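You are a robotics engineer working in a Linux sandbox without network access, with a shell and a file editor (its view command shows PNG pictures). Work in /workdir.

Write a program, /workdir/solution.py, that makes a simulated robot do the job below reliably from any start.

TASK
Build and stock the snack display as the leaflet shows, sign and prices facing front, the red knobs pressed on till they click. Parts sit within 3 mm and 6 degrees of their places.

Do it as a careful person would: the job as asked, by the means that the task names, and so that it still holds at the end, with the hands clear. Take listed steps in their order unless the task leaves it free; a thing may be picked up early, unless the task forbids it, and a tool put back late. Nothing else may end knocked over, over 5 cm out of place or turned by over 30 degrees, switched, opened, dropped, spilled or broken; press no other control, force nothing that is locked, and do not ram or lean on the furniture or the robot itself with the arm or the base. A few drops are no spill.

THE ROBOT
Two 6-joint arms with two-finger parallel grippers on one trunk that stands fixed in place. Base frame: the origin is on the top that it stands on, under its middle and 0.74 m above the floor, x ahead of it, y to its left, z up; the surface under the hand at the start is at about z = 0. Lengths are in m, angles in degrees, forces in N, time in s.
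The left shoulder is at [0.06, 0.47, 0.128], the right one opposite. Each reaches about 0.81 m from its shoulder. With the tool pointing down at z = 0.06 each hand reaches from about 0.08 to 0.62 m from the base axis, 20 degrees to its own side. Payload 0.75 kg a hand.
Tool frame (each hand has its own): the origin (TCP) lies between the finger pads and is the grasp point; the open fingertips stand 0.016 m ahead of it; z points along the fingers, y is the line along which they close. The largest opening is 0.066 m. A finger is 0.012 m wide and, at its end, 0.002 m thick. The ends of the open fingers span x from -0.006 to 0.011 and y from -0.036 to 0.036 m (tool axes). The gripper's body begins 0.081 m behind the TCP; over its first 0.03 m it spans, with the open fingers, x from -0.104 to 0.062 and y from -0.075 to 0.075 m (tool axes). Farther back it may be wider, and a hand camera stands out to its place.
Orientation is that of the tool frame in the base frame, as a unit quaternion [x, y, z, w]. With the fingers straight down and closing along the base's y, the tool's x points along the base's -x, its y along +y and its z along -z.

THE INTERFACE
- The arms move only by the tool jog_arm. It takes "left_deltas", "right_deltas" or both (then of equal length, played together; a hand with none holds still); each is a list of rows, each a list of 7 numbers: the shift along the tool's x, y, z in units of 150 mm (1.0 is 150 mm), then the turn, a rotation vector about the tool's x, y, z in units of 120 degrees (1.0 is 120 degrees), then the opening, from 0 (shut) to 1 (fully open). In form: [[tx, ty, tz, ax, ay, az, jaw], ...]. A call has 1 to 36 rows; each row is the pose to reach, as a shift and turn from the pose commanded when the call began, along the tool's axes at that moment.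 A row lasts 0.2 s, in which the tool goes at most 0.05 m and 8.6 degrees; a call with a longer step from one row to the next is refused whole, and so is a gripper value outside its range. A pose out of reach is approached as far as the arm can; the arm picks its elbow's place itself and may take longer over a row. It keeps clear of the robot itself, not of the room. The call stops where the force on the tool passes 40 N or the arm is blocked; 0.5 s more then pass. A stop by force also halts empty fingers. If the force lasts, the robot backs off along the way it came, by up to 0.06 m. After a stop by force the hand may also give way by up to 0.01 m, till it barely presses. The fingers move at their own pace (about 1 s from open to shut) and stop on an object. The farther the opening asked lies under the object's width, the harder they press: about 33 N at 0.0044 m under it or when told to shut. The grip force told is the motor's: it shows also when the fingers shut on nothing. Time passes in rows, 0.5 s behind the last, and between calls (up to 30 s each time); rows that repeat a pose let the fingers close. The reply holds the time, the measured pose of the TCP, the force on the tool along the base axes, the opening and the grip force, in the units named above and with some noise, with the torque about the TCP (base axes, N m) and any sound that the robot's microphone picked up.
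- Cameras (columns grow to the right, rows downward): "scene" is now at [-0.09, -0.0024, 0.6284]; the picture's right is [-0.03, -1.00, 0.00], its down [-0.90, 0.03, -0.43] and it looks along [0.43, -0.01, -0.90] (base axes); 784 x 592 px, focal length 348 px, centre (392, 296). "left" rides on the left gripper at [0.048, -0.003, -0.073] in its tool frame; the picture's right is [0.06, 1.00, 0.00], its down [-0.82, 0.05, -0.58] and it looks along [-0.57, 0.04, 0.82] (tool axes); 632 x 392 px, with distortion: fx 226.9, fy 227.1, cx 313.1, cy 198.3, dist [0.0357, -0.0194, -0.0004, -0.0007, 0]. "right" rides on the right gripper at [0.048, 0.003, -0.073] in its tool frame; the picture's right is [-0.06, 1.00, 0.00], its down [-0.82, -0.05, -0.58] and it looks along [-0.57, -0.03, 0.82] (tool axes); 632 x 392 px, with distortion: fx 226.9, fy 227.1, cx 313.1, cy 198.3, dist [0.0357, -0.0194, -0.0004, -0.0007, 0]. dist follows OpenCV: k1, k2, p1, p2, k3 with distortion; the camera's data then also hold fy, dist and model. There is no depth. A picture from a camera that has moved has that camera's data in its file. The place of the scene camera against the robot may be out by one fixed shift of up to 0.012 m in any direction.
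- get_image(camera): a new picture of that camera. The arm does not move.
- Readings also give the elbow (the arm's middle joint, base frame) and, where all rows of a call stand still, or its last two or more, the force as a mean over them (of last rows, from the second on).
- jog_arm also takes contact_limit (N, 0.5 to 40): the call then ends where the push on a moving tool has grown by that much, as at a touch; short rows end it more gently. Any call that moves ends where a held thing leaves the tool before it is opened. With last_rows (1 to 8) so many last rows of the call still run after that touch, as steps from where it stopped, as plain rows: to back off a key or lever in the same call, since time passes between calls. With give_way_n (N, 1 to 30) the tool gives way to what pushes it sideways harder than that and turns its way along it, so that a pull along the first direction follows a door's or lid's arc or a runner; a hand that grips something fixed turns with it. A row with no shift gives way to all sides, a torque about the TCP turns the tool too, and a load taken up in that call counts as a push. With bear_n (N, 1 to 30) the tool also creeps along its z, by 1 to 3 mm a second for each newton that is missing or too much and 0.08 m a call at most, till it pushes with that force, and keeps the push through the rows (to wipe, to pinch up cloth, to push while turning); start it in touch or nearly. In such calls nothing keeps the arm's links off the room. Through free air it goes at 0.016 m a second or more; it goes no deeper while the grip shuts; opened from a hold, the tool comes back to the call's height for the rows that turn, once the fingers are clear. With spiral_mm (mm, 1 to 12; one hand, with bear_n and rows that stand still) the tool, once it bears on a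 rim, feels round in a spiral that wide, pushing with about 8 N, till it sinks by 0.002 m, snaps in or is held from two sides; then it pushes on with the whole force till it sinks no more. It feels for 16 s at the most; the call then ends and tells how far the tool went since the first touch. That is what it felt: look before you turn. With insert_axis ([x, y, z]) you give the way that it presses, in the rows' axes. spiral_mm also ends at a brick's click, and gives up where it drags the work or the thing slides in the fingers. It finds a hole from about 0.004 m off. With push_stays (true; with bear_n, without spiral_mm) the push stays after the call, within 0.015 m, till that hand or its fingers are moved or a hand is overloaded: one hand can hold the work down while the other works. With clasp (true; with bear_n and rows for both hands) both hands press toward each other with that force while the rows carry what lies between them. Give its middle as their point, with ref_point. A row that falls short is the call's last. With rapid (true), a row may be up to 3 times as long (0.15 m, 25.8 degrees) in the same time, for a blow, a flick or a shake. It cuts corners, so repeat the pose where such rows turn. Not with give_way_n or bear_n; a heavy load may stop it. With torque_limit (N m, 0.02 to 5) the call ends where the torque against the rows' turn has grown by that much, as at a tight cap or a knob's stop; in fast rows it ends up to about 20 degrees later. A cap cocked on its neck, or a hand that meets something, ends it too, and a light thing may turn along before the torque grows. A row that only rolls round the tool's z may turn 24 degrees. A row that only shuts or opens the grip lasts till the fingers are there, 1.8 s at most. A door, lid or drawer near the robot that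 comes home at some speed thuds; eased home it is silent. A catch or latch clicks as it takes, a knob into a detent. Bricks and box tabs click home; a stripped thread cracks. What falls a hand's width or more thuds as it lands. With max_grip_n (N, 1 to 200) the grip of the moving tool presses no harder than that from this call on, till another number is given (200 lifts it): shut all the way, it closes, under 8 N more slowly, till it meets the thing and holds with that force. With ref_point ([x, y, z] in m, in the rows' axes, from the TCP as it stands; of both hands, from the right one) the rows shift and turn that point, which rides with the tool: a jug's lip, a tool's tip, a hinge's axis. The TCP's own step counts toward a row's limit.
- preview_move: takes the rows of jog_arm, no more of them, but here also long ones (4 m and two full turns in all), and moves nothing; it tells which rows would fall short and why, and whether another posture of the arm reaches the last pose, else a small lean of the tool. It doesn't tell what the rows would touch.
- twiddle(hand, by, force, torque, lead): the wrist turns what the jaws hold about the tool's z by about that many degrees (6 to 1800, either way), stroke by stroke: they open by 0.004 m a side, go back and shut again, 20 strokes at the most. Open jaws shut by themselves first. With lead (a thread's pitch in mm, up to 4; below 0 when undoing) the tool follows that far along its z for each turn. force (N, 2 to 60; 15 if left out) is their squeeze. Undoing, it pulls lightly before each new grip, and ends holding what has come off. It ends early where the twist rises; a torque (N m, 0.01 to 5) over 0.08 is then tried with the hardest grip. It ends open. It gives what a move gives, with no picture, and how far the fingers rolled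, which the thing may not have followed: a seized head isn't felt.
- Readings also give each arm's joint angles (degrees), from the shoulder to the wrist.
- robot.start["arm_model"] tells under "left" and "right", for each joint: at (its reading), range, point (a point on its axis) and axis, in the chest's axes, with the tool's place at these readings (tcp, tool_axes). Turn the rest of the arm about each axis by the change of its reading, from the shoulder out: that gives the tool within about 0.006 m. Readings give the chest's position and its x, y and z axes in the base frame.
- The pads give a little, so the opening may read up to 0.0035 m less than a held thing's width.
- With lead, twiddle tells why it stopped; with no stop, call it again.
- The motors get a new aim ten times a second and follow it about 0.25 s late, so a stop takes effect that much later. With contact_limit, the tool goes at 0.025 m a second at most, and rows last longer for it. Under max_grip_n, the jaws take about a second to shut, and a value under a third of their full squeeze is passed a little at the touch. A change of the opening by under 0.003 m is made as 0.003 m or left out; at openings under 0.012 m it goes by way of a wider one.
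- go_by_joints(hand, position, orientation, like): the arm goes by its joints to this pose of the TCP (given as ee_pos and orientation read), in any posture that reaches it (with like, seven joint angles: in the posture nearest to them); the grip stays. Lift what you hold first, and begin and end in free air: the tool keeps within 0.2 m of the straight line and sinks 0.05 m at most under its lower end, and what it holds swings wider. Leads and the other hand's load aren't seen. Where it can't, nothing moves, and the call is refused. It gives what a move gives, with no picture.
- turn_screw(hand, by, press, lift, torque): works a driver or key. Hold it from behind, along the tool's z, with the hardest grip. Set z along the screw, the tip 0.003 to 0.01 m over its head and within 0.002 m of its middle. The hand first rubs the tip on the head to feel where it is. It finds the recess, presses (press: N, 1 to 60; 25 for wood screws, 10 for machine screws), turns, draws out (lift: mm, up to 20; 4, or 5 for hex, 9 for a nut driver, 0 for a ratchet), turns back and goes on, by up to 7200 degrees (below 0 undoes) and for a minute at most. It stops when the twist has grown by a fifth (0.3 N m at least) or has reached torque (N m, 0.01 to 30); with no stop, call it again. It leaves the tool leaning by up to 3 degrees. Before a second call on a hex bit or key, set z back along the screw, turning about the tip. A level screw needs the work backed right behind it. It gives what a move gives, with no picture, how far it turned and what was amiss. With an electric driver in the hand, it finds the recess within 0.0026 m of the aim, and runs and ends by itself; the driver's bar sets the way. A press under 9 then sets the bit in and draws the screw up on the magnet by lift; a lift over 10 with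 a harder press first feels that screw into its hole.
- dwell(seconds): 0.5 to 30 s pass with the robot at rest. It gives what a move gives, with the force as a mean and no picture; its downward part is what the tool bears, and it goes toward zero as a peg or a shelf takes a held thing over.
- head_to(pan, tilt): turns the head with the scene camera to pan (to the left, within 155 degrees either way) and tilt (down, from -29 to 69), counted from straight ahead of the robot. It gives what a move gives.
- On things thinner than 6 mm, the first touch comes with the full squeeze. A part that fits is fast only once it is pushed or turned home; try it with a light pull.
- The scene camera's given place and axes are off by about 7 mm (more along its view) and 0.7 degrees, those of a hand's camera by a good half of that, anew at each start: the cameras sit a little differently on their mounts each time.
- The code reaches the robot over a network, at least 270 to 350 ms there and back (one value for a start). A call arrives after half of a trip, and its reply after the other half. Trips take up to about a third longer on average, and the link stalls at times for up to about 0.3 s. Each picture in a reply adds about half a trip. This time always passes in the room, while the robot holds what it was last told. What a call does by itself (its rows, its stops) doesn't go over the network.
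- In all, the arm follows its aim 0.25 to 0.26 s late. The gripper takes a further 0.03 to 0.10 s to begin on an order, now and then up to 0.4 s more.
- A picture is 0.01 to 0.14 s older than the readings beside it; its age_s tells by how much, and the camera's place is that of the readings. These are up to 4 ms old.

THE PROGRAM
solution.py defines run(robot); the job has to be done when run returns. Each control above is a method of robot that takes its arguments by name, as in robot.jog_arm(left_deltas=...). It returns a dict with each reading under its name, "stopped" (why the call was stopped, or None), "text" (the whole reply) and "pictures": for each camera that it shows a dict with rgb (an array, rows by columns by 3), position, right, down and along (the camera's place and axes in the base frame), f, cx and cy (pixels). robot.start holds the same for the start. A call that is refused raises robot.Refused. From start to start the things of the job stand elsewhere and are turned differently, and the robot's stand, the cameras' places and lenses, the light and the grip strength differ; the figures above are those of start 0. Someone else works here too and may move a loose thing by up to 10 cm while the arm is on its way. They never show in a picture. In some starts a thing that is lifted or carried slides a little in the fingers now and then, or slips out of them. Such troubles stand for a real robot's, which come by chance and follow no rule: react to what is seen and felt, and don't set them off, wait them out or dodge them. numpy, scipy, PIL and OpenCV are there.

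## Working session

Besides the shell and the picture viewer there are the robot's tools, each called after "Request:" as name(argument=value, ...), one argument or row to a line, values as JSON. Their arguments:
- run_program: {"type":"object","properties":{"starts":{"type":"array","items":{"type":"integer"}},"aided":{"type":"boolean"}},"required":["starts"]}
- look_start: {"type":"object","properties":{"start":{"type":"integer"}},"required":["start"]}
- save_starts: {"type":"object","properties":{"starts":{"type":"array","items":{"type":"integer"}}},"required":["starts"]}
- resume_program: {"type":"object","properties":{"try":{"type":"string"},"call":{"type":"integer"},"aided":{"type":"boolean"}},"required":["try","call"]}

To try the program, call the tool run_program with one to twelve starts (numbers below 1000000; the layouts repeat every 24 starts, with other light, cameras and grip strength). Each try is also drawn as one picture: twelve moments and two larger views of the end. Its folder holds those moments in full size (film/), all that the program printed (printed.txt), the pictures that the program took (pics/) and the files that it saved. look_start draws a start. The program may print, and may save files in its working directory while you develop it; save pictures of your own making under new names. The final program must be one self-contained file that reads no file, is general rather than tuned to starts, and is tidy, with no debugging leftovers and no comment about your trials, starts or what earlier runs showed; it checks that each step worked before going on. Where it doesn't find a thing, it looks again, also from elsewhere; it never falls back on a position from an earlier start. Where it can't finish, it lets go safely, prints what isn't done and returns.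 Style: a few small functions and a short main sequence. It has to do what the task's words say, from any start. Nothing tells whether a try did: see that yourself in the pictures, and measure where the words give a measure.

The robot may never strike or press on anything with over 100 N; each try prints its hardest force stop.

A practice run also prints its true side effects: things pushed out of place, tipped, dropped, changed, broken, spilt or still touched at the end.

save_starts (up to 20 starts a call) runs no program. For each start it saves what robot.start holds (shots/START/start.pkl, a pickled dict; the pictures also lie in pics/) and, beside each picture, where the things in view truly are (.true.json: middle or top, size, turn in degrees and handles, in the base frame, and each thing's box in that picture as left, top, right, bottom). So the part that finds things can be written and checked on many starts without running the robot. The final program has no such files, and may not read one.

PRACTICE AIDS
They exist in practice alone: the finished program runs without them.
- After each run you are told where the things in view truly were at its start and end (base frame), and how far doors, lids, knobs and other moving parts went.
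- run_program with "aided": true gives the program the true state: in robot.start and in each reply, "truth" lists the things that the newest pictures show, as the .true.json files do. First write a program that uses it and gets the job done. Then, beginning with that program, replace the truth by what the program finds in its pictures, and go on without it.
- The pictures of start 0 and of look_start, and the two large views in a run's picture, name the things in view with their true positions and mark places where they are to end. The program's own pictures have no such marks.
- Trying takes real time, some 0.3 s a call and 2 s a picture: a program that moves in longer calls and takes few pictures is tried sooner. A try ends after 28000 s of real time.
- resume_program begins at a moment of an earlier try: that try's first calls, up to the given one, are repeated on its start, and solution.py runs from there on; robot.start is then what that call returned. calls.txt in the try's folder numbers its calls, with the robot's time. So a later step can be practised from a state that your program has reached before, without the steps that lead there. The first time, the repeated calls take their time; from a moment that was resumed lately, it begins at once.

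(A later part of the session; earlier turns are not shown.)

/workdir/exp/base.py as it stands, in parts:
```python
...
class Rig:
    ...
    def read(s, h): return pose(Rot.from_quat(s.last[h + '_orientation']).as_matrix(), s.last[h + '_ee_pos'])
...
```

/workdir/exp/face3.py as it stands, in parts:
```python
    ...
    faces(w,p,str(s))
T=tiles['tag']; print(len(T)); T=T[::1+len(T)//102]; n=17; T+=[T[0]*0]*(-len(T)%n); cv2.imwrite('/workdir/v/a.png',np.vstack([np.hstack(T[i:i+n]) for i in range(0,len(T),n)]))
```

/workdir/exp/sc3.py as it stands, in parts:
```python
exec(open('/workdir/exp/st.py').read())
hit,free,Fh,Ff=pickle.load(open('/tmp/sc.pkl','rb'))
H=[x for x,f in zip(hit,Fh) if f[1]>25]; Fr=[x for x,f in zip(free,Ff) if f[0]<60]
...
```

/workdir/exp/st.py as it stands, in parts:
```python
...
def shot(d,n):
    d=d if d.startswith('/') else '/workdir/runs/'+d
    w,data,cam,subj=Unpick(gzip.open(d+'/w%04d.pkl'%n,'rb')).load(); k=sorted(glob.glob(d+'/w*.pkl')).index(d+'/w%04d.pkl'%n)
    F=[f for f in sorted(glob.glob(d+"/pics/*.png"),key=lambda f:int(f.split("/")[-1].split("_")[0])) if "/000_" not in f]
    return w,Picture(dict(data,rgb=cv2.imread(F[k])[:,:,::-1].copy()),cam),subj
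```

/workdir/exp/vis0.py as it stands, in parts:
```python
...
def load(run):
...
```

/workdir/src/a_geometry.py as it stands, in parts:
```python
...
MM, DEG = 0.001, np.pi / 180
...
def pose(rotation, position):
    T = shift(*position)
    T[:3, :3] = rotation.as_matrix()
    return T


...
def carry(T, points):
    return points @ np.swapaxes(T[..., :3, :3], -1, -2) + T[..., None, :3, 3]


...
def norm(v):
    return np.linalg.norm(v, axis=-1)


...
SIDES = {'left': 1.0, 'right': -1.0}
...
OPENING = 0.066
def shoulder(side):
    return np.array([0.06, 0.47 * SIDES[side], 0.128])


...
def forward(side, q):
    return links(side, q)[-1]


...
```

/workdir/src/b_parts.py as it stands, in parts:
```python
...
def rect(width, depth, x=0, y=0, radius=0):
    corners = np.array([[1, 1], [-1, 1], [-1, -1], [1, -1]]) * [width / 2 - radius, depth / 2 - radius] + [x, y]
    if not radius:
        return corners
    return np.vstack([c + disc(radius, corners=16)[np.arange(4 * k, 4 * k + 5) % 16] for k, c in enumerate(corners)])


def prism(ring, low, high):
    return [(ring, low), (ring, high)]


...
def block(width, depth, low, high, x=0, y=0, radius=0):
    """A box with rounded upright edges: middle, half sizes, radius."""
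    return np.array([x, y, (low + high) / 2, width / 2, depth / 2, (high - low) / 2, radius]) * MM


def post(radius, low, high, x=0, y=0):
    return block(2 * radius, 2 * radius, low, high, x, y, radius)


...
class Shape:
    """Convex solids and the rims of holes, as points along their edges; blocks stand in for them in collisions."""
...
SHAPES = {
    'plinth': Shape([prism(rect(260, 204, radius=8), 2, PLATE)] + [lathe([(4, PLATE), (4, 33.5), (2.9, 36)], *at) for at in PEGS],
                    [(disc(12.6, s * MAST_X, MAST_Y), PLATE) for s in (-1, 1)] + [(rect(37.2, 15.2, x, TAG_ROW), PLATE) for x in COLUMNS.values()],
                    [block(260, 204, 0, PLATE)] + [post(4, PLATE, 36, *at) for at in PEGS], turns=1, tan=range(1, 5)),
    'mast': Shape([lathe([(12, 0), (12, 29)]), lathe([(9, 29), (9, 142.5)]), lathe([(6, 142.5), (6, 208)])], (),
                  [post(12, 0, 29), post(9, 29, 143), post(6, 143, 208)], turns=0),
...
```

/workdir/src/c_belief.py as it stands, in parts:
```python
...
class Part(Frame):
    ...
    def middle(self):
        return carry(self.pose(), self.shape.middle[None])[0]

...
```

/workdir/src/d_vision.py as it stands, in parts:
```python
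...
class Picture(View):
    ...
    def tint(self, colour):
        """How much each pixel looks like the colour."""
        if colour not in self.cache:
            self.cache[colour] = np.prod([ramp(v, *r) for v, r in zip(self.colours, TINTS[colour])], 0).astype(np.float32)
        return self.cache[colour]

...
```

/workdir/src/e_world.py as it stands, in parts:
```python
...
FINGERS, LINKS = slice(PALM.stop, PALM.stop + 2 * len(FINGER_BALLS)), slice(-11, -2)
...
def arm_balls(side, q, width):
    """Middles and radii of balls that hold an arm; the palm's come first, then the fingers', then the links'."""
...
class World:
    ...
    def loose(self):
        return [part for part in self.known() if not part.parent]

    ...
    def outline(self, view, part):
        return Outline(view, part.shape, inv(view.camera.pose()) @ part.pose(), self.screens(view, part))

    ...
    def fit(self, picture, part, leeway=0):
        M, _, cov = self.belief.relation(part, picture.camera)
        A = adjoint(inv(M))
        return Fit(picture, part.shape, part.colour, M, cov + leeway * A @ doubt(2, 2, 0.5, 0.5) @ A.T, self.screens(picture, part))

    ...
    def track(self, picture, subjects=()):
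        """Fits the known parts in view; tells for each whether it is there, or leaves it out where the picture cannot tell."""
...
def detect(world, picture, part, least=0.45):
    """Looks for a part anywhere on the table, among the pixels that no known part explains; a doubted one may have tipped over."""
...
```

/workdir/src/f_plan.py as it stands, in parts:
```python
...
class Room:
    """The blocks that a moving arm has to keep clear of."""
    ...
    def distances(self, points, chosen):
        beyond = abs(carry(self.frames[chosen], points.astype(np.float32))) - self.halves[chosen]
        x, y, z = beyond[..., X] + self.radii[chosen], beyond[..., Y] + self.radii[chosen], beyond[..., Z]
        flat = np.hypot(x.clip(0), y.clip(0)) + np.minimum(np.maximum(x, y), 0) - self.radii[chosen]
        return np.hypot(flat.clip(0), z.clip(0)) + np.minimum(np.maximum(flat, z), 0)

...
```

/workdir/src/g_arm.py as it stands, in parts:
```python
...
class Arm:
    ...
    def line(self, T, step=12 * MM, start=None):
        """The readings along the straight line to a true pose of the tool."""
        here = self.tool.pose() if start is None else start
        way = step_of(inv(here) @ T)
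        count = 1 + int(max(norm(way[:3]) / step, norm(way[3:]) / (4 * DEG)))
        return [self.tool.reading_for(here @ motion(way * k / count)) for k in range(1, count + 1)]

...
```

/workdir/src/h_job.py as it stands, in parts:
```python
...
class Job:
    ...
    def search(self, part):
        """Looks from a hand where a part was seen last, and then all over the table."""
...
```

```bash
cd /workdir; cat > exp/sc4.py <<'E'
exec(open('/workdir/exp/st.py').read())
hit,free,Fh,Ff=pickle.load(open('/tmp/sc.pkl','rb'))
H=[x for x,f in zip(hit,Fh) if f[1]>25]; Fr=[x for x,f in zip(free,Ff) if f[0]<90]
P=np.array([(0,0,0),(0,0,-92),(0,70,-92),(0,-70,-92),(52,0,-82),(-110,0,-112),(0,0,-200),(10,55,-50),(10,-55,-50)])*MM
ims=[]
for idx in ([0],[1],[2,3],[4],[5],[6]):
    im=np.full((400,300,3),255,'u1')
    for L,c in ((Fr,(0,160,0)),(H,(0,0,255))):
        for h,q in L:
            p=carry(forward(h,q),P[idx])-shoulder(h)*[1,1,0]; p=p[norm(p[:,:2]).argmin()]
            cv2.circle(im,(int(norm(p[:2])*1000),400-int(p[2]*1000)),1,c,-1)
    for g in range(50,400,50): cv2.line(im,(g,0),(g,400),(200,200,200)); cv2.line(im,(0,g),(300,g),(200,200,200))
    cv2.putText(im,str(P[idx[0]]/MM),(0,15),0,.45,(0,0,0)); ims.append(im)
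cv2.imwrite('/workdir/v/a.png',np.hstack(ims))
E
OMP_NUM_THREADS=1 python exp/sc4.py
```

```text
(no output)
```

View /workdir/v/a.png

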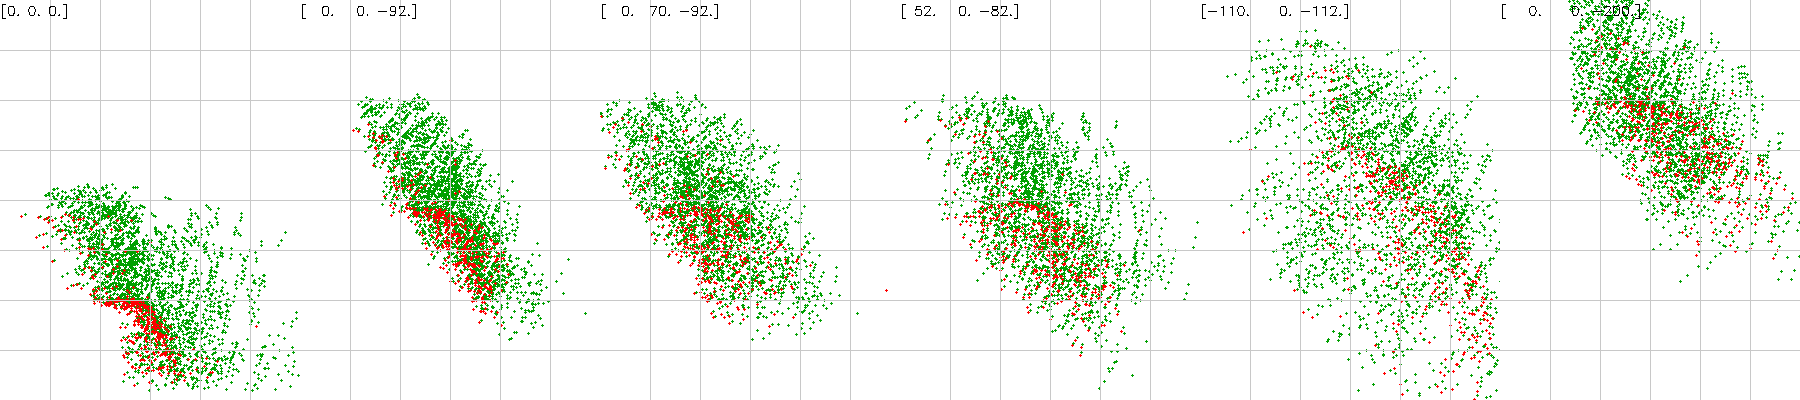

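```bash
cd /workdir; cat > exp/sc4.py <<'E'
exec(open('/workdir/exp/st.py').read())
hit,free,Fh,Ff=pickle.load(open('/tmp/sc.pkl','rb'))
H=[x for x,f in zip(hit,Fh) if f[1]>25]; Fr=[x for x,f in zip(free,Ff)]
P=np.array([(5,35,15),(5,-35,15),(0,55,-30),(0,-55,-30),(0,75,-85),(0,-75,-85)])*MM
ims=[]
for lo,hi in ((0,.03),(.03,.06),(.06,.08),(.08,.1)):
    im=np.full((500,450,3),255,'u1')
    for g in range(0,500,50): cv2.line(im,(g,0),(g,500),(200,200,200)); cv2.line(im,(0,g),(450,g),(200,200,200))
    for L,c in ((Fr,(0,160,0)),(H,(0,0,255))):
        for h,q in L:
            p=(carry(forward(h,q),P)-shoulder(h)*[1,1,0])*[1,SIDES[h],1]; p=p[(p[:,2]>lo)&(p[:,2]<hi)]
            if len(p) and c[2]: p=p[[norm(p[:,:2]).argmin()]]
            for x in p: cv2.circle(im,(int(200+x[0]*1000),250-int(x[1]*1000)),1,c,-1)
    cv2.circle(im,(200,250),3,0,-1); cv2.putText(im,str((lo,hi)),(0,15),0,.45,(0,0,0)); ims.append(im)
cv2.imwrite('/workdir/v/a.png',np.hstack(ims))
E
OMP_NUM_THREADS=1 python exp/sc4.py
```

```text
(no output)
```

View /workdir/v/a.png

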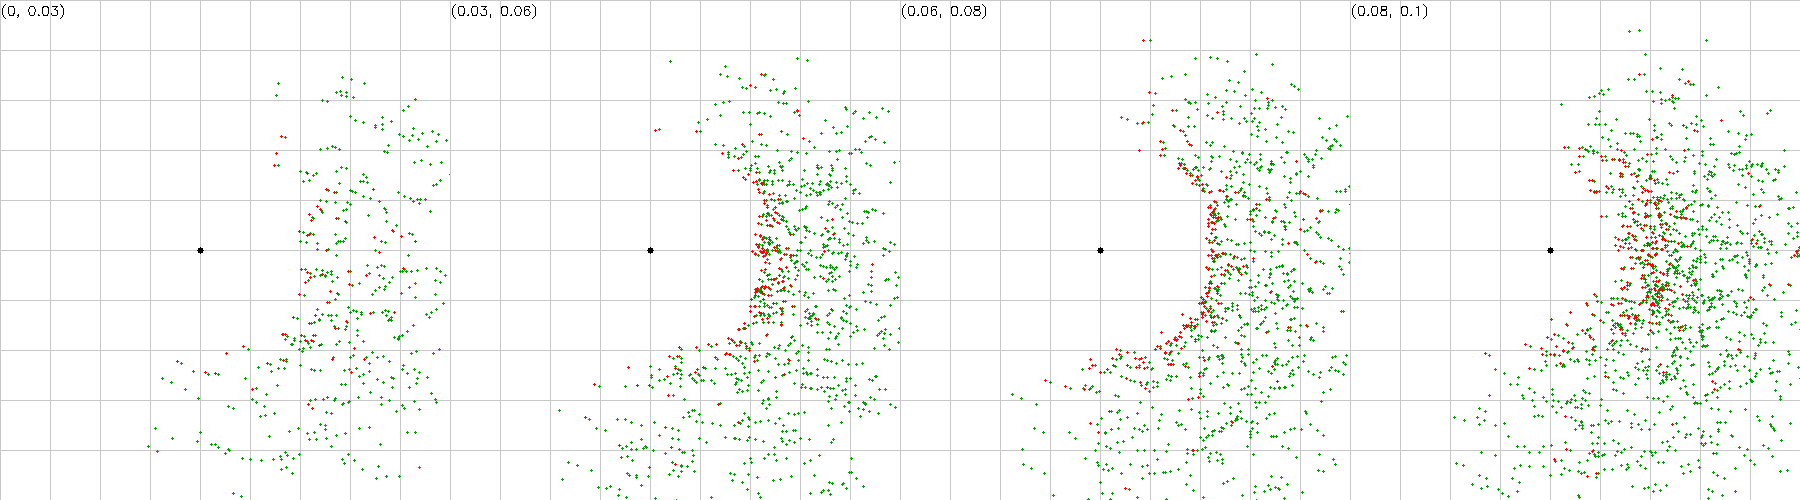

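```bash
cd /workdir; cat > exp/sc3.py <<'E'
exec(open('/workdir/exp/st.py').read())
hit,free,Fh,Ff=pickle.load(open('/tmp/sc.pkl','rb'))
H=[x for x,f in zip(hit,Fh) if f[1]>25]; Fr=[x for x,f in zip(free,Ff) if f[0]<60]
def pts(L): 
    out=[]
    for h,q in L:
        m,r=arm_balls(h,q,OPENING); out.append(m[:FINGERS.stop]-shoulder(h)*[1,1,0])
    return np.array(out),r[:FINGERS.stop]
PH,r=pts(H); PF,_=pts(Fr)
def gap(P,x): return (Room([(np.eye(4),block(2*x[0],2*x[0],0,x[1],0,0,x[2])),(np.eye(4),post(x[3],0,x[4]))]).distances(P.reshape(-1,3),slice(None)).min(0).reshape(P.shape[:2])-r).min(1)
mean=np.r_[110,80,70,70,165]; sd=np.r_[8,10,15,10,20.]; rng=np.random.default_rng(0)
for it in range(10):
    X_=mean+sd*rng.normal(size=(60,5))
    L=np.array([(1/(1+np.exp(-gap(PH,x)/.001))).mean()*2+(1/(1+np.exp(gap(PF,x)/.001))).mean() for x in X_])
    b=X_[np.argsort(L)[:10]]; mean,sd=b.mean(0),b.std(0)*1.1
print(mean.round(),'hit missed',(gap(PH,mean)>0).mean().round(3),'free barred',(gap(PF,mean)<0).mean().round(3),'hit gap pct',np.percentile(gap(PH,mean),[5,25,50,75,90,95,99,100])*1000,np.percentile(gap(PF,mean),[1,5,25])*1000)
for k in np.argsort(-gap(PH,mean))[:12]: print((H[k][1]/DEG).round(), (gap(PH,mean)[k]/MM).round())
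E
OMP_NUM_THREADS=1 python exp/sc3.py
```

```text
[111.  91.  88.  51. 182.] hit missed 0.061 free barred 0.298 hit gap pct [-15.52 -10.32  -7.82  -5.31  -2.48   2.39  39.07 352.46] [-18.58 -10.52  -2.13]
[  71.   32.   46.   17.  108. -105.] 352.0
[  64.   21.   93.   24.   95. -122.] 203.0
[  66.   25.  100.   37.   95. -127.] 185.0
[  71.   22.  113.   50.   79. -137.] 164.0
[  69.  -34.  138.   23.   90. -116.] 41.0
[  63.  -32.  134.   21.  101. -120.] 38.0
[  56.  -21.  138.   13.   97. -126.] 28.0
[-42. -25. 140. -14.  92. 142.] 21.0
[  67.  -42.  142.   18.   89. -116.] 15.0
[  59.   -9.  139.   19.   77. -131.] 12.0
[ -1. -16. 142.  14.  96.  15.] 10.0
[-45. -19. 133. -13. 113. 137.] 9.0
```

```bash
cd /workdir; cat > exp/t11.py <<'E'
exec(open('/workdir/exp/st.py').read())
import re,sys
def bag(sx,sy,sz): return Shape([[(rect(52*sx, d*sy), z*sz) for d, z in ((26, 0), (26, 41), (19, 56), (3, 71))], prism(rect(52*sx, 3*sy), 71*sz, 80*sz)], (), SHAPES['bag'].blocks)
rows={}
for s in sys.argv[1:]:
    d='020_start'+s; L=open('/workdir/runs/%s/log.txt'%d).read().split('\n')
    for i,l in enumerate(L):
        if 'in hand' in l and 'leave' not in l and '_bag' in L[i-1]:
            pk=[x for x in L[:i] if ' pick ' in x][-1]; n=int(l.split()[0])
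            w,p,sub=shot(d,n); a=sub[0]; side=a.parent.side; g=re.search(r'w(\d+)@',pk).group(1); k=w.widths[side]/MM/52
            V=[(k+dx,sy,sz) for dx,sy,sz in [(-.015,1,1),(0,1,1),(.015,1,1),(.03,1,1),(0,1.03,1),(0,1.06,1),(0,1.1,1),(0,1.03,1.02),(0,1.03,.98)]] if g=='52' else [(1,1,1),(1,.95,1),(1,.9,1),(1,.85,1),(1.03,.9,1),(1.06,.9,1),(1,.9,1.03)]
            res=[];steps=[]
            for v in V:
                a.shape=bag(*v); f=w.fit(p,a); res.append(f.edges); steps.append(f.surprise if f.count else 99)
            lean=int(re.search(r'lean(\S+)',pk).group(1))
            rows.setdefault((g,lean<=0 if g=='52' else 0),[]).append(np.r_[res,steps])
for k,v in rows.items(): v=np.array(v); n=v.shape[1]//2; print(k,len(v),v[:,:n].mean(0).round(3)*100,np.median(v[:,n:],0).round(1))
E
export OMP_NUM_THREADS=1; python exp/t11.py 24 25 27 31 32 33 34 35
```

```text
('52', True) 15 [67.2 71.5 72.6 71.  71.8 71.7 71.4 67.  72.3] [8.6 2.8 3.9 8.6 2.7 2.5 2.9 4.3 7.7]
('52', False) 23 [65.4 63.4 63.2 62.2 65.6 61.8 56.9 65.2 63.9] [5.5 3.7 4.6 6.2 4.2 5.6 5.9 5.8 5. ]
('3', 0) 8 [52.3 62.6 63.4 57.1 62.4 61.9 62.6] [4.4 4.6 4.5 3.3 5.2 5.  5.2]
('26', 0) 1 [42.6 56.3 54.5 47.8 50.7 55.8 45.8] [ 3.7  3.   2.8 17.6  4.4  8.6  2.6]
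```

```bash
cd /workdir; cat > exp/dd.py <<'E'
"""python exp/dd.py RUN n kind [index] -> candidates of detect"""
exec(open('/workdir/exp/st.py').read())
import sys,time
d=sys.argv[1]; d=d if '_' in d else '020_start'+d
w,p,sub=shot(d,int(sys.argv[2])); w.track(p,[a for a in w.loose()] if not p.camera.parent else sub)
parts=[a for a in w.parts if sys.argv[3] in str(a)]; part=parts[int(sys.argv[4])] if len(sys.argv)>4 else next(a for a in parts if not a.known or a.doubted)
print(part,part.known,part.doubted)
if len(sys.argv)>5: part.doubted=True
fits=[]; F0=Fit
class Fit(F0):
    def __init__(s,*a,**k): F0.__init__(s,*a,**k); fits.append(s)
t=time.time(); print(detect(w,p,part),time.time()-t)
im=np.clip(p.rgb[:,:,::-1],0,255).astype('u1').copy()
for k,f in enumerate(fits):
    if f.count:
        T=p.camera.pose()@f.pose; print(k,(carry(T,part.shape.middle[None])[0]/MM).round(),T[2,:3].round(1),'e%.2f p%.2f shown%.2f n%d'%(f.edges,f.paint,f.shown,f.count))
        for u in f.outline.pixels: cv2.circle(im,tuple(u.round().astype(int)),0,(255,0,0),-1)
ev=p.tint(part.colour)-p.tint('table')
cv2.imwrite('/workdir/v/a.jpg',np.hstack([im,cv2.cvtColor(((ev+1)*127).astype('u1'),cv2.COLOR_GRAY2BGR)]))
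E
export OMP_NUM_THREADS=1; python exp/dd.py 25 464 shelf; cp v/a.jpg v/b.jpg; python exp/dd.py 30 6 mast 1; python - <<'E'
import cv2,numpy as np
cv2.imwrite('/workdir/v/a.jpg',np.vstack([cv2.imread('/workdir/v/b.jpg')[:450],cv2.imread('/workdir/v/a.jpg')[100:500]]))
E
```

```text
shelf False True
True 1.8286771774291992
0 [422. 217.  20.] [-0.  1. -0.] e0.60 p0.49 shown1.00 n137
1 [431. 212.  20.] [-0.  1. -0.] e0.61 p0.51 shown1.00 n135
2 [434. 219.  20.] [ 0.  1. -0.] e0.32 p0.53 shown1.00 n213
3 [ 623. -548.   20.] [-0.  1. -0.] e0.31 p1.00 shown1.00 n93
4 [ 626. -543.   20.] [-0.  1. -0.] e0.35 p0.99 shown1.00 n153
5 [ 638. -557.   20.] [-0.  1. -0.] e0.33 p0.95 shown1.00 n91
6 [ 652. -557.   21.] [-0.  1. -0.] e0.32 p0.93 shown1.00 n149
7 [ 645. -557.   13.] [-0.  0.  1.] e0.38 p0.84 shown1.00 n157
8 [ 660. -565.   12.] [-0.  0.  1.] e0.37 p0.81 shown1.00 n155
9 [ 680. -580.   20.] [-0.  1. -0.] e0.31 p0.97 shown1.00 n88
mast False False
True 0.19822263717651367
0 [ 389. -166.  105.] [0. 0. 1.] e0.38 p0.96 shown1.00 n69
1 [ 430. -181.  104.] [0. 0. 1.] e0.41 p0.91 shown1.00 n70
2 [ 351. -144.  104.] [-0. -0.  1.] e0.50 p0.92 shown1.00 n72
3 [ 330. -136.  106.] [0. 0. 1.] e0.52 p0.98 shown1.00 n70
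4 [ 459. -193.  105.] [-0. -0.  1.] e0.35 p0.80 shown1.00 n70
5 [ 412. -175.  105.] [0. 0. 1.] e0.54 p1.00 shown1.00 n70
```

View /workdir/v/a.jpg

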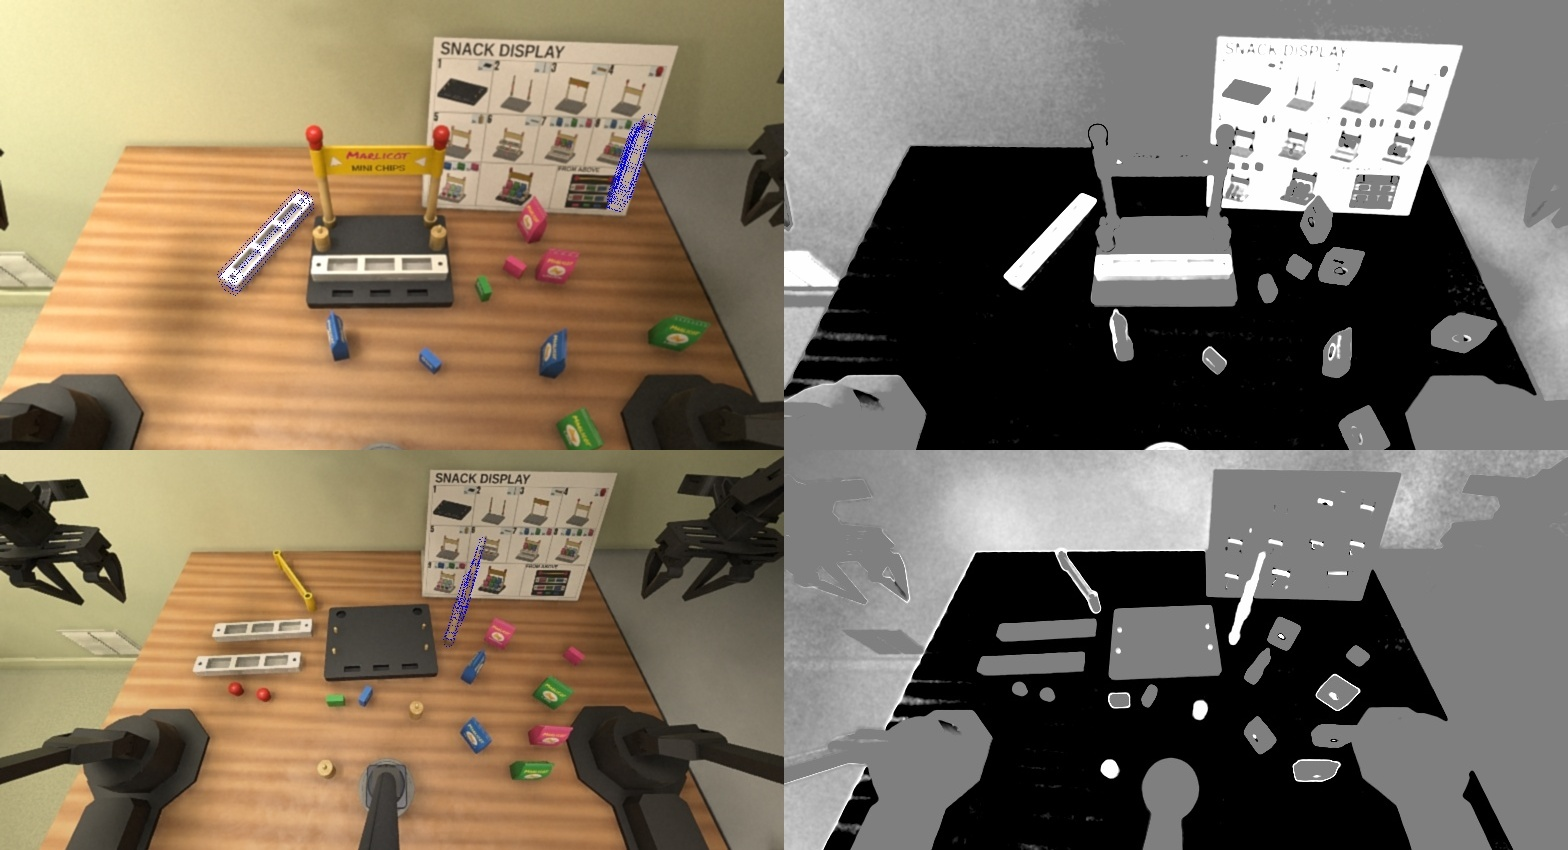

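```bash
cd /workdir; export OMP_NUM_THREADS=1; head -8 runs/020_start29/log.txt | cut -c1-200; n=$(ls runs/020_start29/w*.pkl | head -1 | grep -o '[0-9]*\.pkl' | cut -d. -f1); python exp/dd.py 29 $((10#$n)) plinth 0; grep -n "pink_tag\|pink tag" runs/020_start24/log.txt | head -24 | cut -c1-130; cp v/a.jpg v/b.jpg
```

```text
   5   11.2 glance
   6   11.2    look
   6   11.2 TROUBLE in begin : the plinth is not to be seen
   6   11.2 recover
   6   11.2 glance
   7   11.2    look
   7   11.2 glance
   8   11.2    look
plinth False False
False 1.0297093391418457
0 [276.  41.  17.] [-0. -0.  1.] e0.43 p0.46 shown1.00 n280
1 [275.  50.  18.] [0. 0. 1.] e0.48 p0.44 shown1.00 n284
2 [274.  50.  17.] [-0.  0.  1.] e0.41 p0.45 shown1.00 n281
3 [276.  42.  18.] [0. 0. 1.] e0.48 p0.44 shown1.00 n284
4 [297.  44.  17.] [ 0. -0.  1.] e0.25 p0.44 shown1.00 n275
5 [266.  25.  17.] [0. 0. 1.] e0.20 p0.41 shown1.00 n286
33:  48  125.9    missing: | loose: plinth[352, -71, 18] header[510, 256, 27] shelf[14, 266, 12] shelf[323, 355, 12] pink_bag[245,
41:  54  139.8    look pink_tag:okW(e0.56 p0.74 s0 n22 d2.2/0.3)
43:  56  143.7    look pink_tag:okW(e0.48 p1.00 s4 n21 d6.0/0.7)
44:  56  143.7 TROUBLE in prepare : the print on the pink tag is not to be seen
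53:  61  151.8    look pink_tag:unseen
55:  63  155.6    look pink_tag:unseen
56:  63  155.6 TROUBLE in prepare : the print on the pink tag is not to be seen
66:  68  165.9    look pink_tag:unseen
68:  70  169.5    look pink_tag:ok(e0.42 p0.84 s0 n21 d0.5/0.5)
69:  70  169.5 TROUBLE in prepare : the print on the pink tag is not to be seen
77:  75  178.6    look pink_tag:unseen
78:  77  182.9    look pink_tag:unseen
79:  77  182.9 TROUBLE in prepare : the print on the pink tag is not to be seen
587: 643 1274.2    look blue_bag:NO(e0.22 p0.29 s1 n64 d0.8/0.1) pink_tag:NO(e0.11 p0.00 s0 n27 d0.4/0.0)
589: 643 1274.2    detect pink tag True [ 379. -526.   16.] up [-0.  0.  1.]
640: 682 1362.4    vote pink tag 0.22
```

```bash
cd /workdir; python - <<'E'
import cv2,numpy as np
a=cv2.imread('/workdir/v/b.jpg')[120:460]
b=np.hstack([cv2.resize(cv2.imread('/workdir/runs/020_start24/o%04d.jpg'%n),(522,324),interpolation=cv2.INTER_AREA) for n in (54,56,61)])
cv2.imwrite('/workdir/v/a.jpg',np.vstack([a[:,:1566],b]))
E
```

```text
(no output)
```

View /workdir/v/a.jpg

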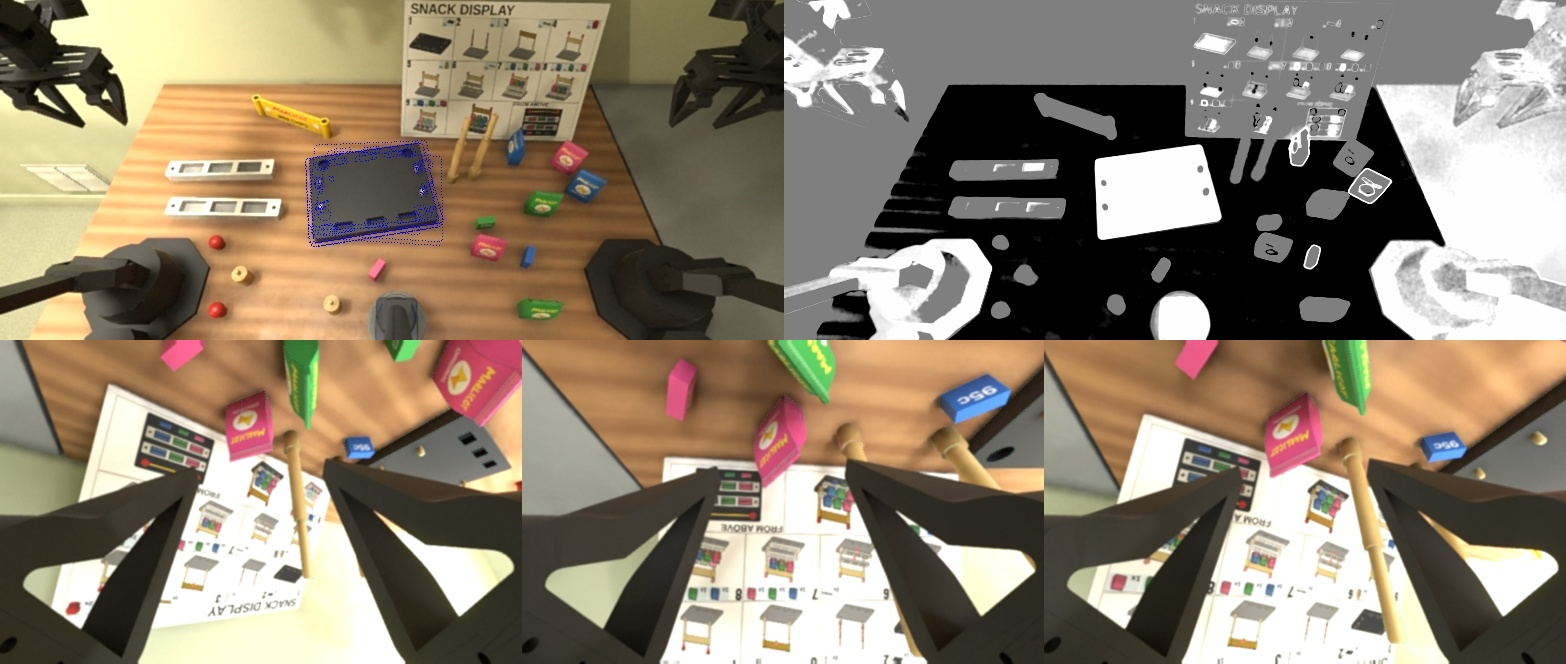

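```bash
cd /workdir; export OMP_NUM_THREADS=1; sed -n 1,33p runs/020_start24/log.txt | grep -v "vote" | cut -c1-520 | grep -v "look plinth"; cat exp/det.py | head -40
```

```text
   5   11.6 glance
   6   11.6    look
  22   65.8 search pink bag
  24   70.3    look pink_bag:unseen
  24   70.3    detect pink bag False [ 0.  0. 40.] up [0. 0. 1.]
  26   73.1    look pink_bag:unseen
  26   73.1    detect pink bag False [ 0.  0. 40.] up [0. 0. 1.]
  30   83.9    look pink_bag:unseen
  30   83.9    detect pink bag False [ 0.  0. 40.] up [0. 0. 1.]
  33   91.3    look pink_bag:unseen
  33   91.3    detect pink bag False [ 0.  0. 40.] up [0. 0. 1.]
  36   99.0    look pink_bag:unseen
  36   99.0    detect pink bag False [ 0.  0. 40.] up [0. 0. 1.]
  39  106.7    look pink_bag:unseen
  39  106.7    detect pink bag False [ 0.  0. 40.] up [0. 0. 1.]
  42  113.6    look pink_bag:unseen
  42  113.6    detect pink bag False [ 0.  0. 40.] up [0. 0. 1.]
  45  120.0    look pink_bag:unseen
  45  120.0    detect pink bag False [ 0.  0. 40.] up [0. 0. 1.]
  48  125.9    look pink_bag:unseen
  48  125.9    detect pink bag True [ 414. -438.   40.] up [0. 0. 1.]
  48  125.9    missing: | loose: plinth[352, -71, 18] header[510, 256, 27] shelf[14, 266, 12] shelf[323, 355, 12] pink_bag[245, -292, 40] pink_bag[414, -438, 40] green_bag[334, -430, 40] green_bag[156, -203, 40] blue_bag[97, -304, 40] blue_bag[257, -459, 40] pink_tag[405, -434, 16] green_tag[265, -370, 16] blue_tag[374, -257, 16] knob[239, 237, 16] knob[208, 376, 16] mast[424, -356, 104] mast[424, -238, 104] riser[87, -52, 27] riser[182, 10, 27]
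exec(open('/workdir/exp/lib.py').read())
ims=[]
for s in map(int,sys.argv[1:]):
    st=pickle.load(open(f'/workdir/shots/{s}/start.pkl','rb')); w=World({h:inverse(h,readpose(st,h)) for h in SIDES},st['pictures']); t0=time.time()
    p=w.picture('scene',st['pictures']['scene']); foot=find_leaflet(p)
    if foot is not None: w.leaflet_foot=(p,foot)
    for a in w.parts: detect(w,p,a)
    o=[]
    for a in w.parts:
        T=[t for t in truth_of(s) if kind_of(t['name'])==(a.kind,a.colour)]
        if not a.known: o.append(f'{a}:MISS({a.mark:.2f})'); continue
        if not T: o.append(f'{a}:?({a.mark:.2f})'); continue
        t=min(T,key=lambda t:norm(a.middle()[:2]-t['centre'][:2])); d=norm(a.middle()[:2]-t['centre'][:2])*1000; y=np.arctan2(a.pose()[1,0],a.pose()[0,0])/DEG-t['yaw']
        y=0 if not a.shape.turns else (y+180)%360-180 if a.shape.turns==1 else (y+90)%180-90
        if d>22 or abs(y)>10 or a.mark<0.45: o.append(f'{a}:{d:.0f}mm,{y:.0f}d({a.mark:.2f})')
    print(s,'%.1fs'%(time.time()-t0),'leaf',None if foot is None else on_table(p,foot)[:,:2].ravel(),*o)
    im=overlay(w,p); im[p.covered>0]//=2
    if foot is not None: cv2.line(im,*[tuple(u.astype(int)) for u in foot],(0,0,255))
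    ims.append(im[100:500,60:720])
if len(ims)<=4: cv2.imwrite('/workdir/v/a.jpg',np.vstack([np.hstack(ims[i:i+2]) for i in range(0,len(ims),2)]),[1,90])
```

```bash
cd /workdir; cat > exp/ro.py <<'E'
import re,glob,sys,numpy as np,collections
half={'mast':(12,12),'header':(109,11),'knob':(11,11),'riser':(14,14),'shelf':(120,20),'bag':(26,13),'tag':(18,7)}
out=collections.defaultdict(list)
for f in sorted(sum((glob.glob(f'/workdir/runs/{r}_*/log.txt') for r in sys.argv[1:]),[])):
    L=open(f).read().split('\n'); kind=None
    for i,l in enumerate(L):
        if '=====' in l: kind=l.split()[-1]
        if ' rolled ' in l and ' look ' in L[i-2]:
            v=eval(re.search(r'\[.*?\]',l).group(0)); hx,hy=half[kind]; h=v[2]+np.radians(abs(v[3]))*hy+np.radians(abs(v[4]))*hx
            nxt=next((x for x in L[i+1:] if re.search('sunk|rolled|leave|TROUBLE|pressed',x)),'')
            s=next((x for x in L[i+1:] if re.search('rolled|sits|TROUBLE|=====',x)),'')
            tag='r' if 'rolled False' in l else 'S' if 'sunk False' in nxt else '' if ('sits' in s and 'True' in s) or '=====' in s else 'X'
            out[kind].append((h,tag))
for k,v in out.items(): print(k,len(v),' '.join('%.1f%s'%x for x in sorted(v)))
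E
python exp/ro.py 019 020
```

```text
mast 58 -12.0 -11.0 -10.7 -9.9 -9.7 -9.3X -9.3 -9.3 -9.0 -8.8 -8.7 -8.7 -8.6 -8.6 -8.2 -8.0 -7.9 -7.8S -7.5 -7.4S -7.2 -7.2 -7.1 -7.1 -6.9 -6.9 -6.8 -6.7 -6.6 -6.4S -6.1S -5.2 -5.2S -5.1S -3.7S -2.3r -2.3r -2.2r -2.1r -2.0r -1.8r -1.8r -1.7r -1.7r -1.6r -1.6r -1.6r -1.6r -1.5r -1.5r -1.3r -1.3r -1.3r -1.2r -0.7r -0.0r 0.0r 0.1r
header 19 -9.0X -8.8 -8.8 -8.5 -8.4 -8.2X -8.0 -7.8 -7.4 -7.1X -6.9 -6.7 -6.3S -5.7 -5.4 -5.4 -2.8S -2.1S 0.3S
knob 22 -7.9 -7.8 -7.8 -7.4 -6.9 -6.6 -6.6 -6.5 -6.5 -6.3 -6.1 -6.1 -6.0 -6.0 -5.8 -5.7 -5.3 -5.2X -5.1 -5.0 -4.9 -2.7r
shelf 24 -10.2 -9.9 -9.9 -9.7 -9.6 -9.3 -9.1 -8.6 -8.5 -8.5 -8.2 -8.2 -8.0r -7.8r -7.6r -7.6 -7.3 -7.2r -7.1 -6.6 -6.3 -6.3 -4.7 -2.0r
bag 57 -14.1r -12.4r -11.5 -11.4X -11.3r -11.1 -10.4 -10.4 -10.2X -10.2 -9.9 -9.9 -9.8X -9.7 -9.2 -9.2 -9.1X -9.0 -9.0 -9.0 -8.9X -8.8X -8.7 -8.5X -8.5X -8.4 -8.4 -8.3 -8.2 -7.8 -7.7 -7.7X -7.6 -7.1 -6.3 -6.3 -6.3 -6.1S -5.4X -5.1S -5.0X -5.0X -4.5 -3.9X -3.9X -3.9S -3.8 -3.7S -3.5X -3.2S -3.1X -3.0X -3.0X -2.6r -1.8r -1.4r -0.6r
tag 13 -11.5 -9.0 -8.6 -8.4 -8.3 -8.1 -8.1 -7.8 -3.6 -3.0r -2.7r -1.8r -1.1r
riser 17 -12.2 -12.0 -11.0 -10.0 -9.3 -9.3 -9.1 -9.0 -9.0 -8.9 -8.8 -7.7 -6.7 -6.6 -6.5 -3.0 -1.4r
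```

```bash
cd /workdir; for f in runs/019_*/log.txt runs/020_*/log.txt; do awk -v f=$(echo $f | cut -d/ -f2) '/=====/{k=$NF} k=="header" && /rolled|sunk|sits|TROUBLE/{$1="";$2=""; printf "%s %s\n", f, $0}' $f; done | sed 's/probed //; s/, / /g; s/   */ /g; s/_start/:/' | cut -c1-100 | grep -v "^020:28.*TROUBLE" | awk '{if($1==p) printf " | %s", substr($0,length($1)+2); else printf "\n%s",$0; p=$1}' | cut -c1-420; echo; echo MAST; for f in runs/019_*/log.txt runs/020_*/log.txt; do awk -v f=$(echo $f | cut -d/ -f2) '/=====/{k=$NF} /rolled/{r=$0} k=="mast" && /sunk False/{printf "%s %s %s\n", f, r, $0}' $f; done | sed 's/probed //g; s/, / /g; s/   */ /g; s/_start/:/'
```

```text
019:0 [0.4 1.7 -6.6 -0.2 0.6 -0.0] F [-6.9 -3.9 -4.0] rolled True | [-0.4 2.8 -67.7 -0.2 -0.2 -0.1] F [5.2 4.5 4.7] sunk True | sits [-0.2 -0.6 0.9 -2.5 3.9 -0.4] True
019:3 [-1.6 0.4 -8.9 0.3 -0.0 -0.5] F [-7.3 5.0 -3.9] rolled True | [1.0 1.7 -67.5 -0.3 -0.0 -0.1] F [7.4 -4.4 4.0] sunk True | sits [ 1. 0.7 -2.3 0.6 -1. 0.3] True
019:7 [-0.5 0.0 -9.0 -0.0 0.1 0.2] F [-3.9 7.4 -3.8] rolled True | [-3.5 1.6 -65.3 -0.3 1.0 -0.4] F [0.7 -5.2 9.9] sunk True | sits [-1.5 -0.9 -1.2 -0.8 0.5 0.2] True
020:24 [-1.1 1.3 -7.7 -0.2 -0.4 0.4] F [-6.0 -4.0 -3.0] rolled True | [-1.6 2.0 -67.8 -0.3 0.2 0.1] F [4.7 2.6 5.1] sunk True | sits [ 0.3 0.5 -3.1 0.3 1.2 0.1] True
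020:25 [-1.9 -0.2 -9.8 0.1 0.7 -0.4] F [-7.0 4.3 -3.2] rolled True | [1.3 2.2 -68.2 -0.1 -0.2 0.3] F [4.3 -3.4 8.1] sunk True | sits [ 0.6 0. -3.2 -0.7 -0.4 0.1] True
020:27 [-0.5 -0.8 -6.3 0.4 1.8 0.7] F [-6.4 2.8 -1.0] rolled True | [5.5 1.5 -2.1 4.4 -2.4 0.2] F [-2.0 1.3 2.3] sunk False | [-0.3 0.5 -7.2 -0.4 -0.2 0.1] F [-6.6 3.4 -3.0] rolled True | [1.8 -0.0 -68.3 -0.5 -0.5 -0.2] F [2.5 -1.5 1.3] sunk True | sits [ 0.1 -1. -6.8 -0.9 1.3 0.1] True
020:28 [3.4 -0.8 -4.7 -0.7 -1.3 -0.1] F [2.8 -8.7 4.5] rolled True | [-3.9 2.9 -26.6 -1.8 5.0 -0.2] F [1.4 -5.2 21.7] sunk False | [1.0 -4.9 -8.2 0.0 -0.0 1.9] F [4.4 -7.0 1.9] rolled True | [-0.3 2.1 -63.4 -0.3 0.5 -0.1] F [3.4 -7.2 3.3] sunk True | [2.3 -0.1 -3.4 -0.5 -1.9 0.2] F [3.3 -5.7 3.6] rolled True | [-1.9 1.2 -15.8 -1.9 2.4 -0.2] F [-1.9 3.1 -3.2] sunk False | [0.4 1.3 3.0 10.2 0.8 0.1] F [3.1 -3.9 5.6] ro
020:29 [-1.8 -2.3 10.8 20.7 -0.7 0.2] F [-2.7 6.4 -4.1] rolled False | [0.7 0.9 -8.8 -0.3 -0.5 -0.3] F [-5.5 6.6 -5.1] rolled True | [0.7 2.1 -67.4 0.1 -0.3 -0.3] F [5.5 -5.8 4.6] sunk True | sits [ 0.4 1.2 0.5 0.1 1.9 -0.3] True
020:31 [-0.7 -0.3 -7.6 0.1 1.0 0.3] F [-2.5 7.2 -4.2] rolled True | [-3.1 0.6 -66.3 -0.6 0.9 -0.3] F [1.0 -4.4 7.4] sunk True | sits [-1. 0. -2.2 0.1 -0.4 0.1] True
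020:32 [-0.5 -2.4 -8.2 -0.2 -0.4 0.1] F [-3.0 6.1 -3.2] rolled True | [-0.6 -3.2 -66.6 -0.3 0.3 0.2] F [2.2 -3.4 9.0] sunk True | sits [ 0.9 -0.6 -1.8 0. 1.2 0.1] True
020:33 [-1.4 0.1 -6.9 -0.1 -0.8 0.0] F [-5.7 4.7 -5.2] rolled True | [0.1 2.7 -67.3 -0.0 0.0 0.3] F [4.6 -2.0 7.8] sunk True | sits [-0.3 0.7 -2.2 -0.1 -0.5 0.2] True
020:34 [-1.5 1.5 -8.0 0.2 -0.0 0.1] F [-5.7 -6.1 -3.7] rolled True | [-1.3 2.0 -67.6 0.0 0.1 -0.2] F [6.0 4.3 3.4] sunk True | sits [-1. 0.2 -1.6 -0.8 2. -0.3] True
020:35 [1.5 -0.3 -8.7 0.2 -0.1 0.4] F [-3.4 9.0 -4.4] rolled True | [-0.8 1.7 -67.1 -0.1 0.4 0.0] F [4.1 -7.0 3.9] sunk True | sits [-0.1 0.3 -3.7 -0.3 0.4 -0.2] True

MAST
019:0 80 183.2 [-0.2 -0.6 -7.5 0.0 0.5 0.2] F [3.0 5.6 -1.0] rolled True 81 185.7 [-2.3 3.0 -5.4 1.0 0.3 0.3] F [0.2 -1.5 0.4] sunk False
020:25 52 148.1 [-0.3 0.1 -5.2 0.4 -0.1 0.5] F [4.9 -2.2 0.4] rolled True 53 151.2 [3.3 1.8 -4.1 0.6 -0.7 0.1] F [-4.6 2.0 3.4] sunk False
020:25 99 234.2 [-0.6 0.1 -5.3 -0.3 -0.0 0.3] F [2.4 4.8 -1.2] rolled True 100 237.2 [0.6 1.9 -5.9 0.6 0.2 0.0] F [1.6 0.6 2.1] sunk False
020:25 108 248.4 [-0.9 0.5 -3.8 -0.2 0.1 0.3] F [3.6 5.1 0.8] rolled True 109 251.5 [0.4 2.6 -5.0 0.9 0.5 -0.2] F [0.3 0.2 2.9] sunk False
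020:27 73 180.4 [-1.6 0.4 -8.1 -0.5 -1.0 -0.1] F [-4.0 -9.6 1.0] rolled True 74 183.3 [-3.1 2.2 -3.1 0.6 0.6 -0.0] F [3.6 7.3 2.8] sunk False
020:33 55 152.6 [-0.6 -0.2 -6.5 0.4 -0.3 0.0] F [5.9 -2.8 -1.2] rolled True 56 155.3 [1.7 1.9 -6.2 0.8 -0.4 0.2] F [-2.1 2.6 0.9] sunk False
020:35 125 280.6 [-0.3 1.7 -6.5 1.0 0.9 -0.2] F [4.5 5.3 -0.9] rolled True 126 283.8 [1.0 -0.4 -6.2 -0.6 0.5 0.2] F [-1.0 -0.7 0.0] sunk False
```

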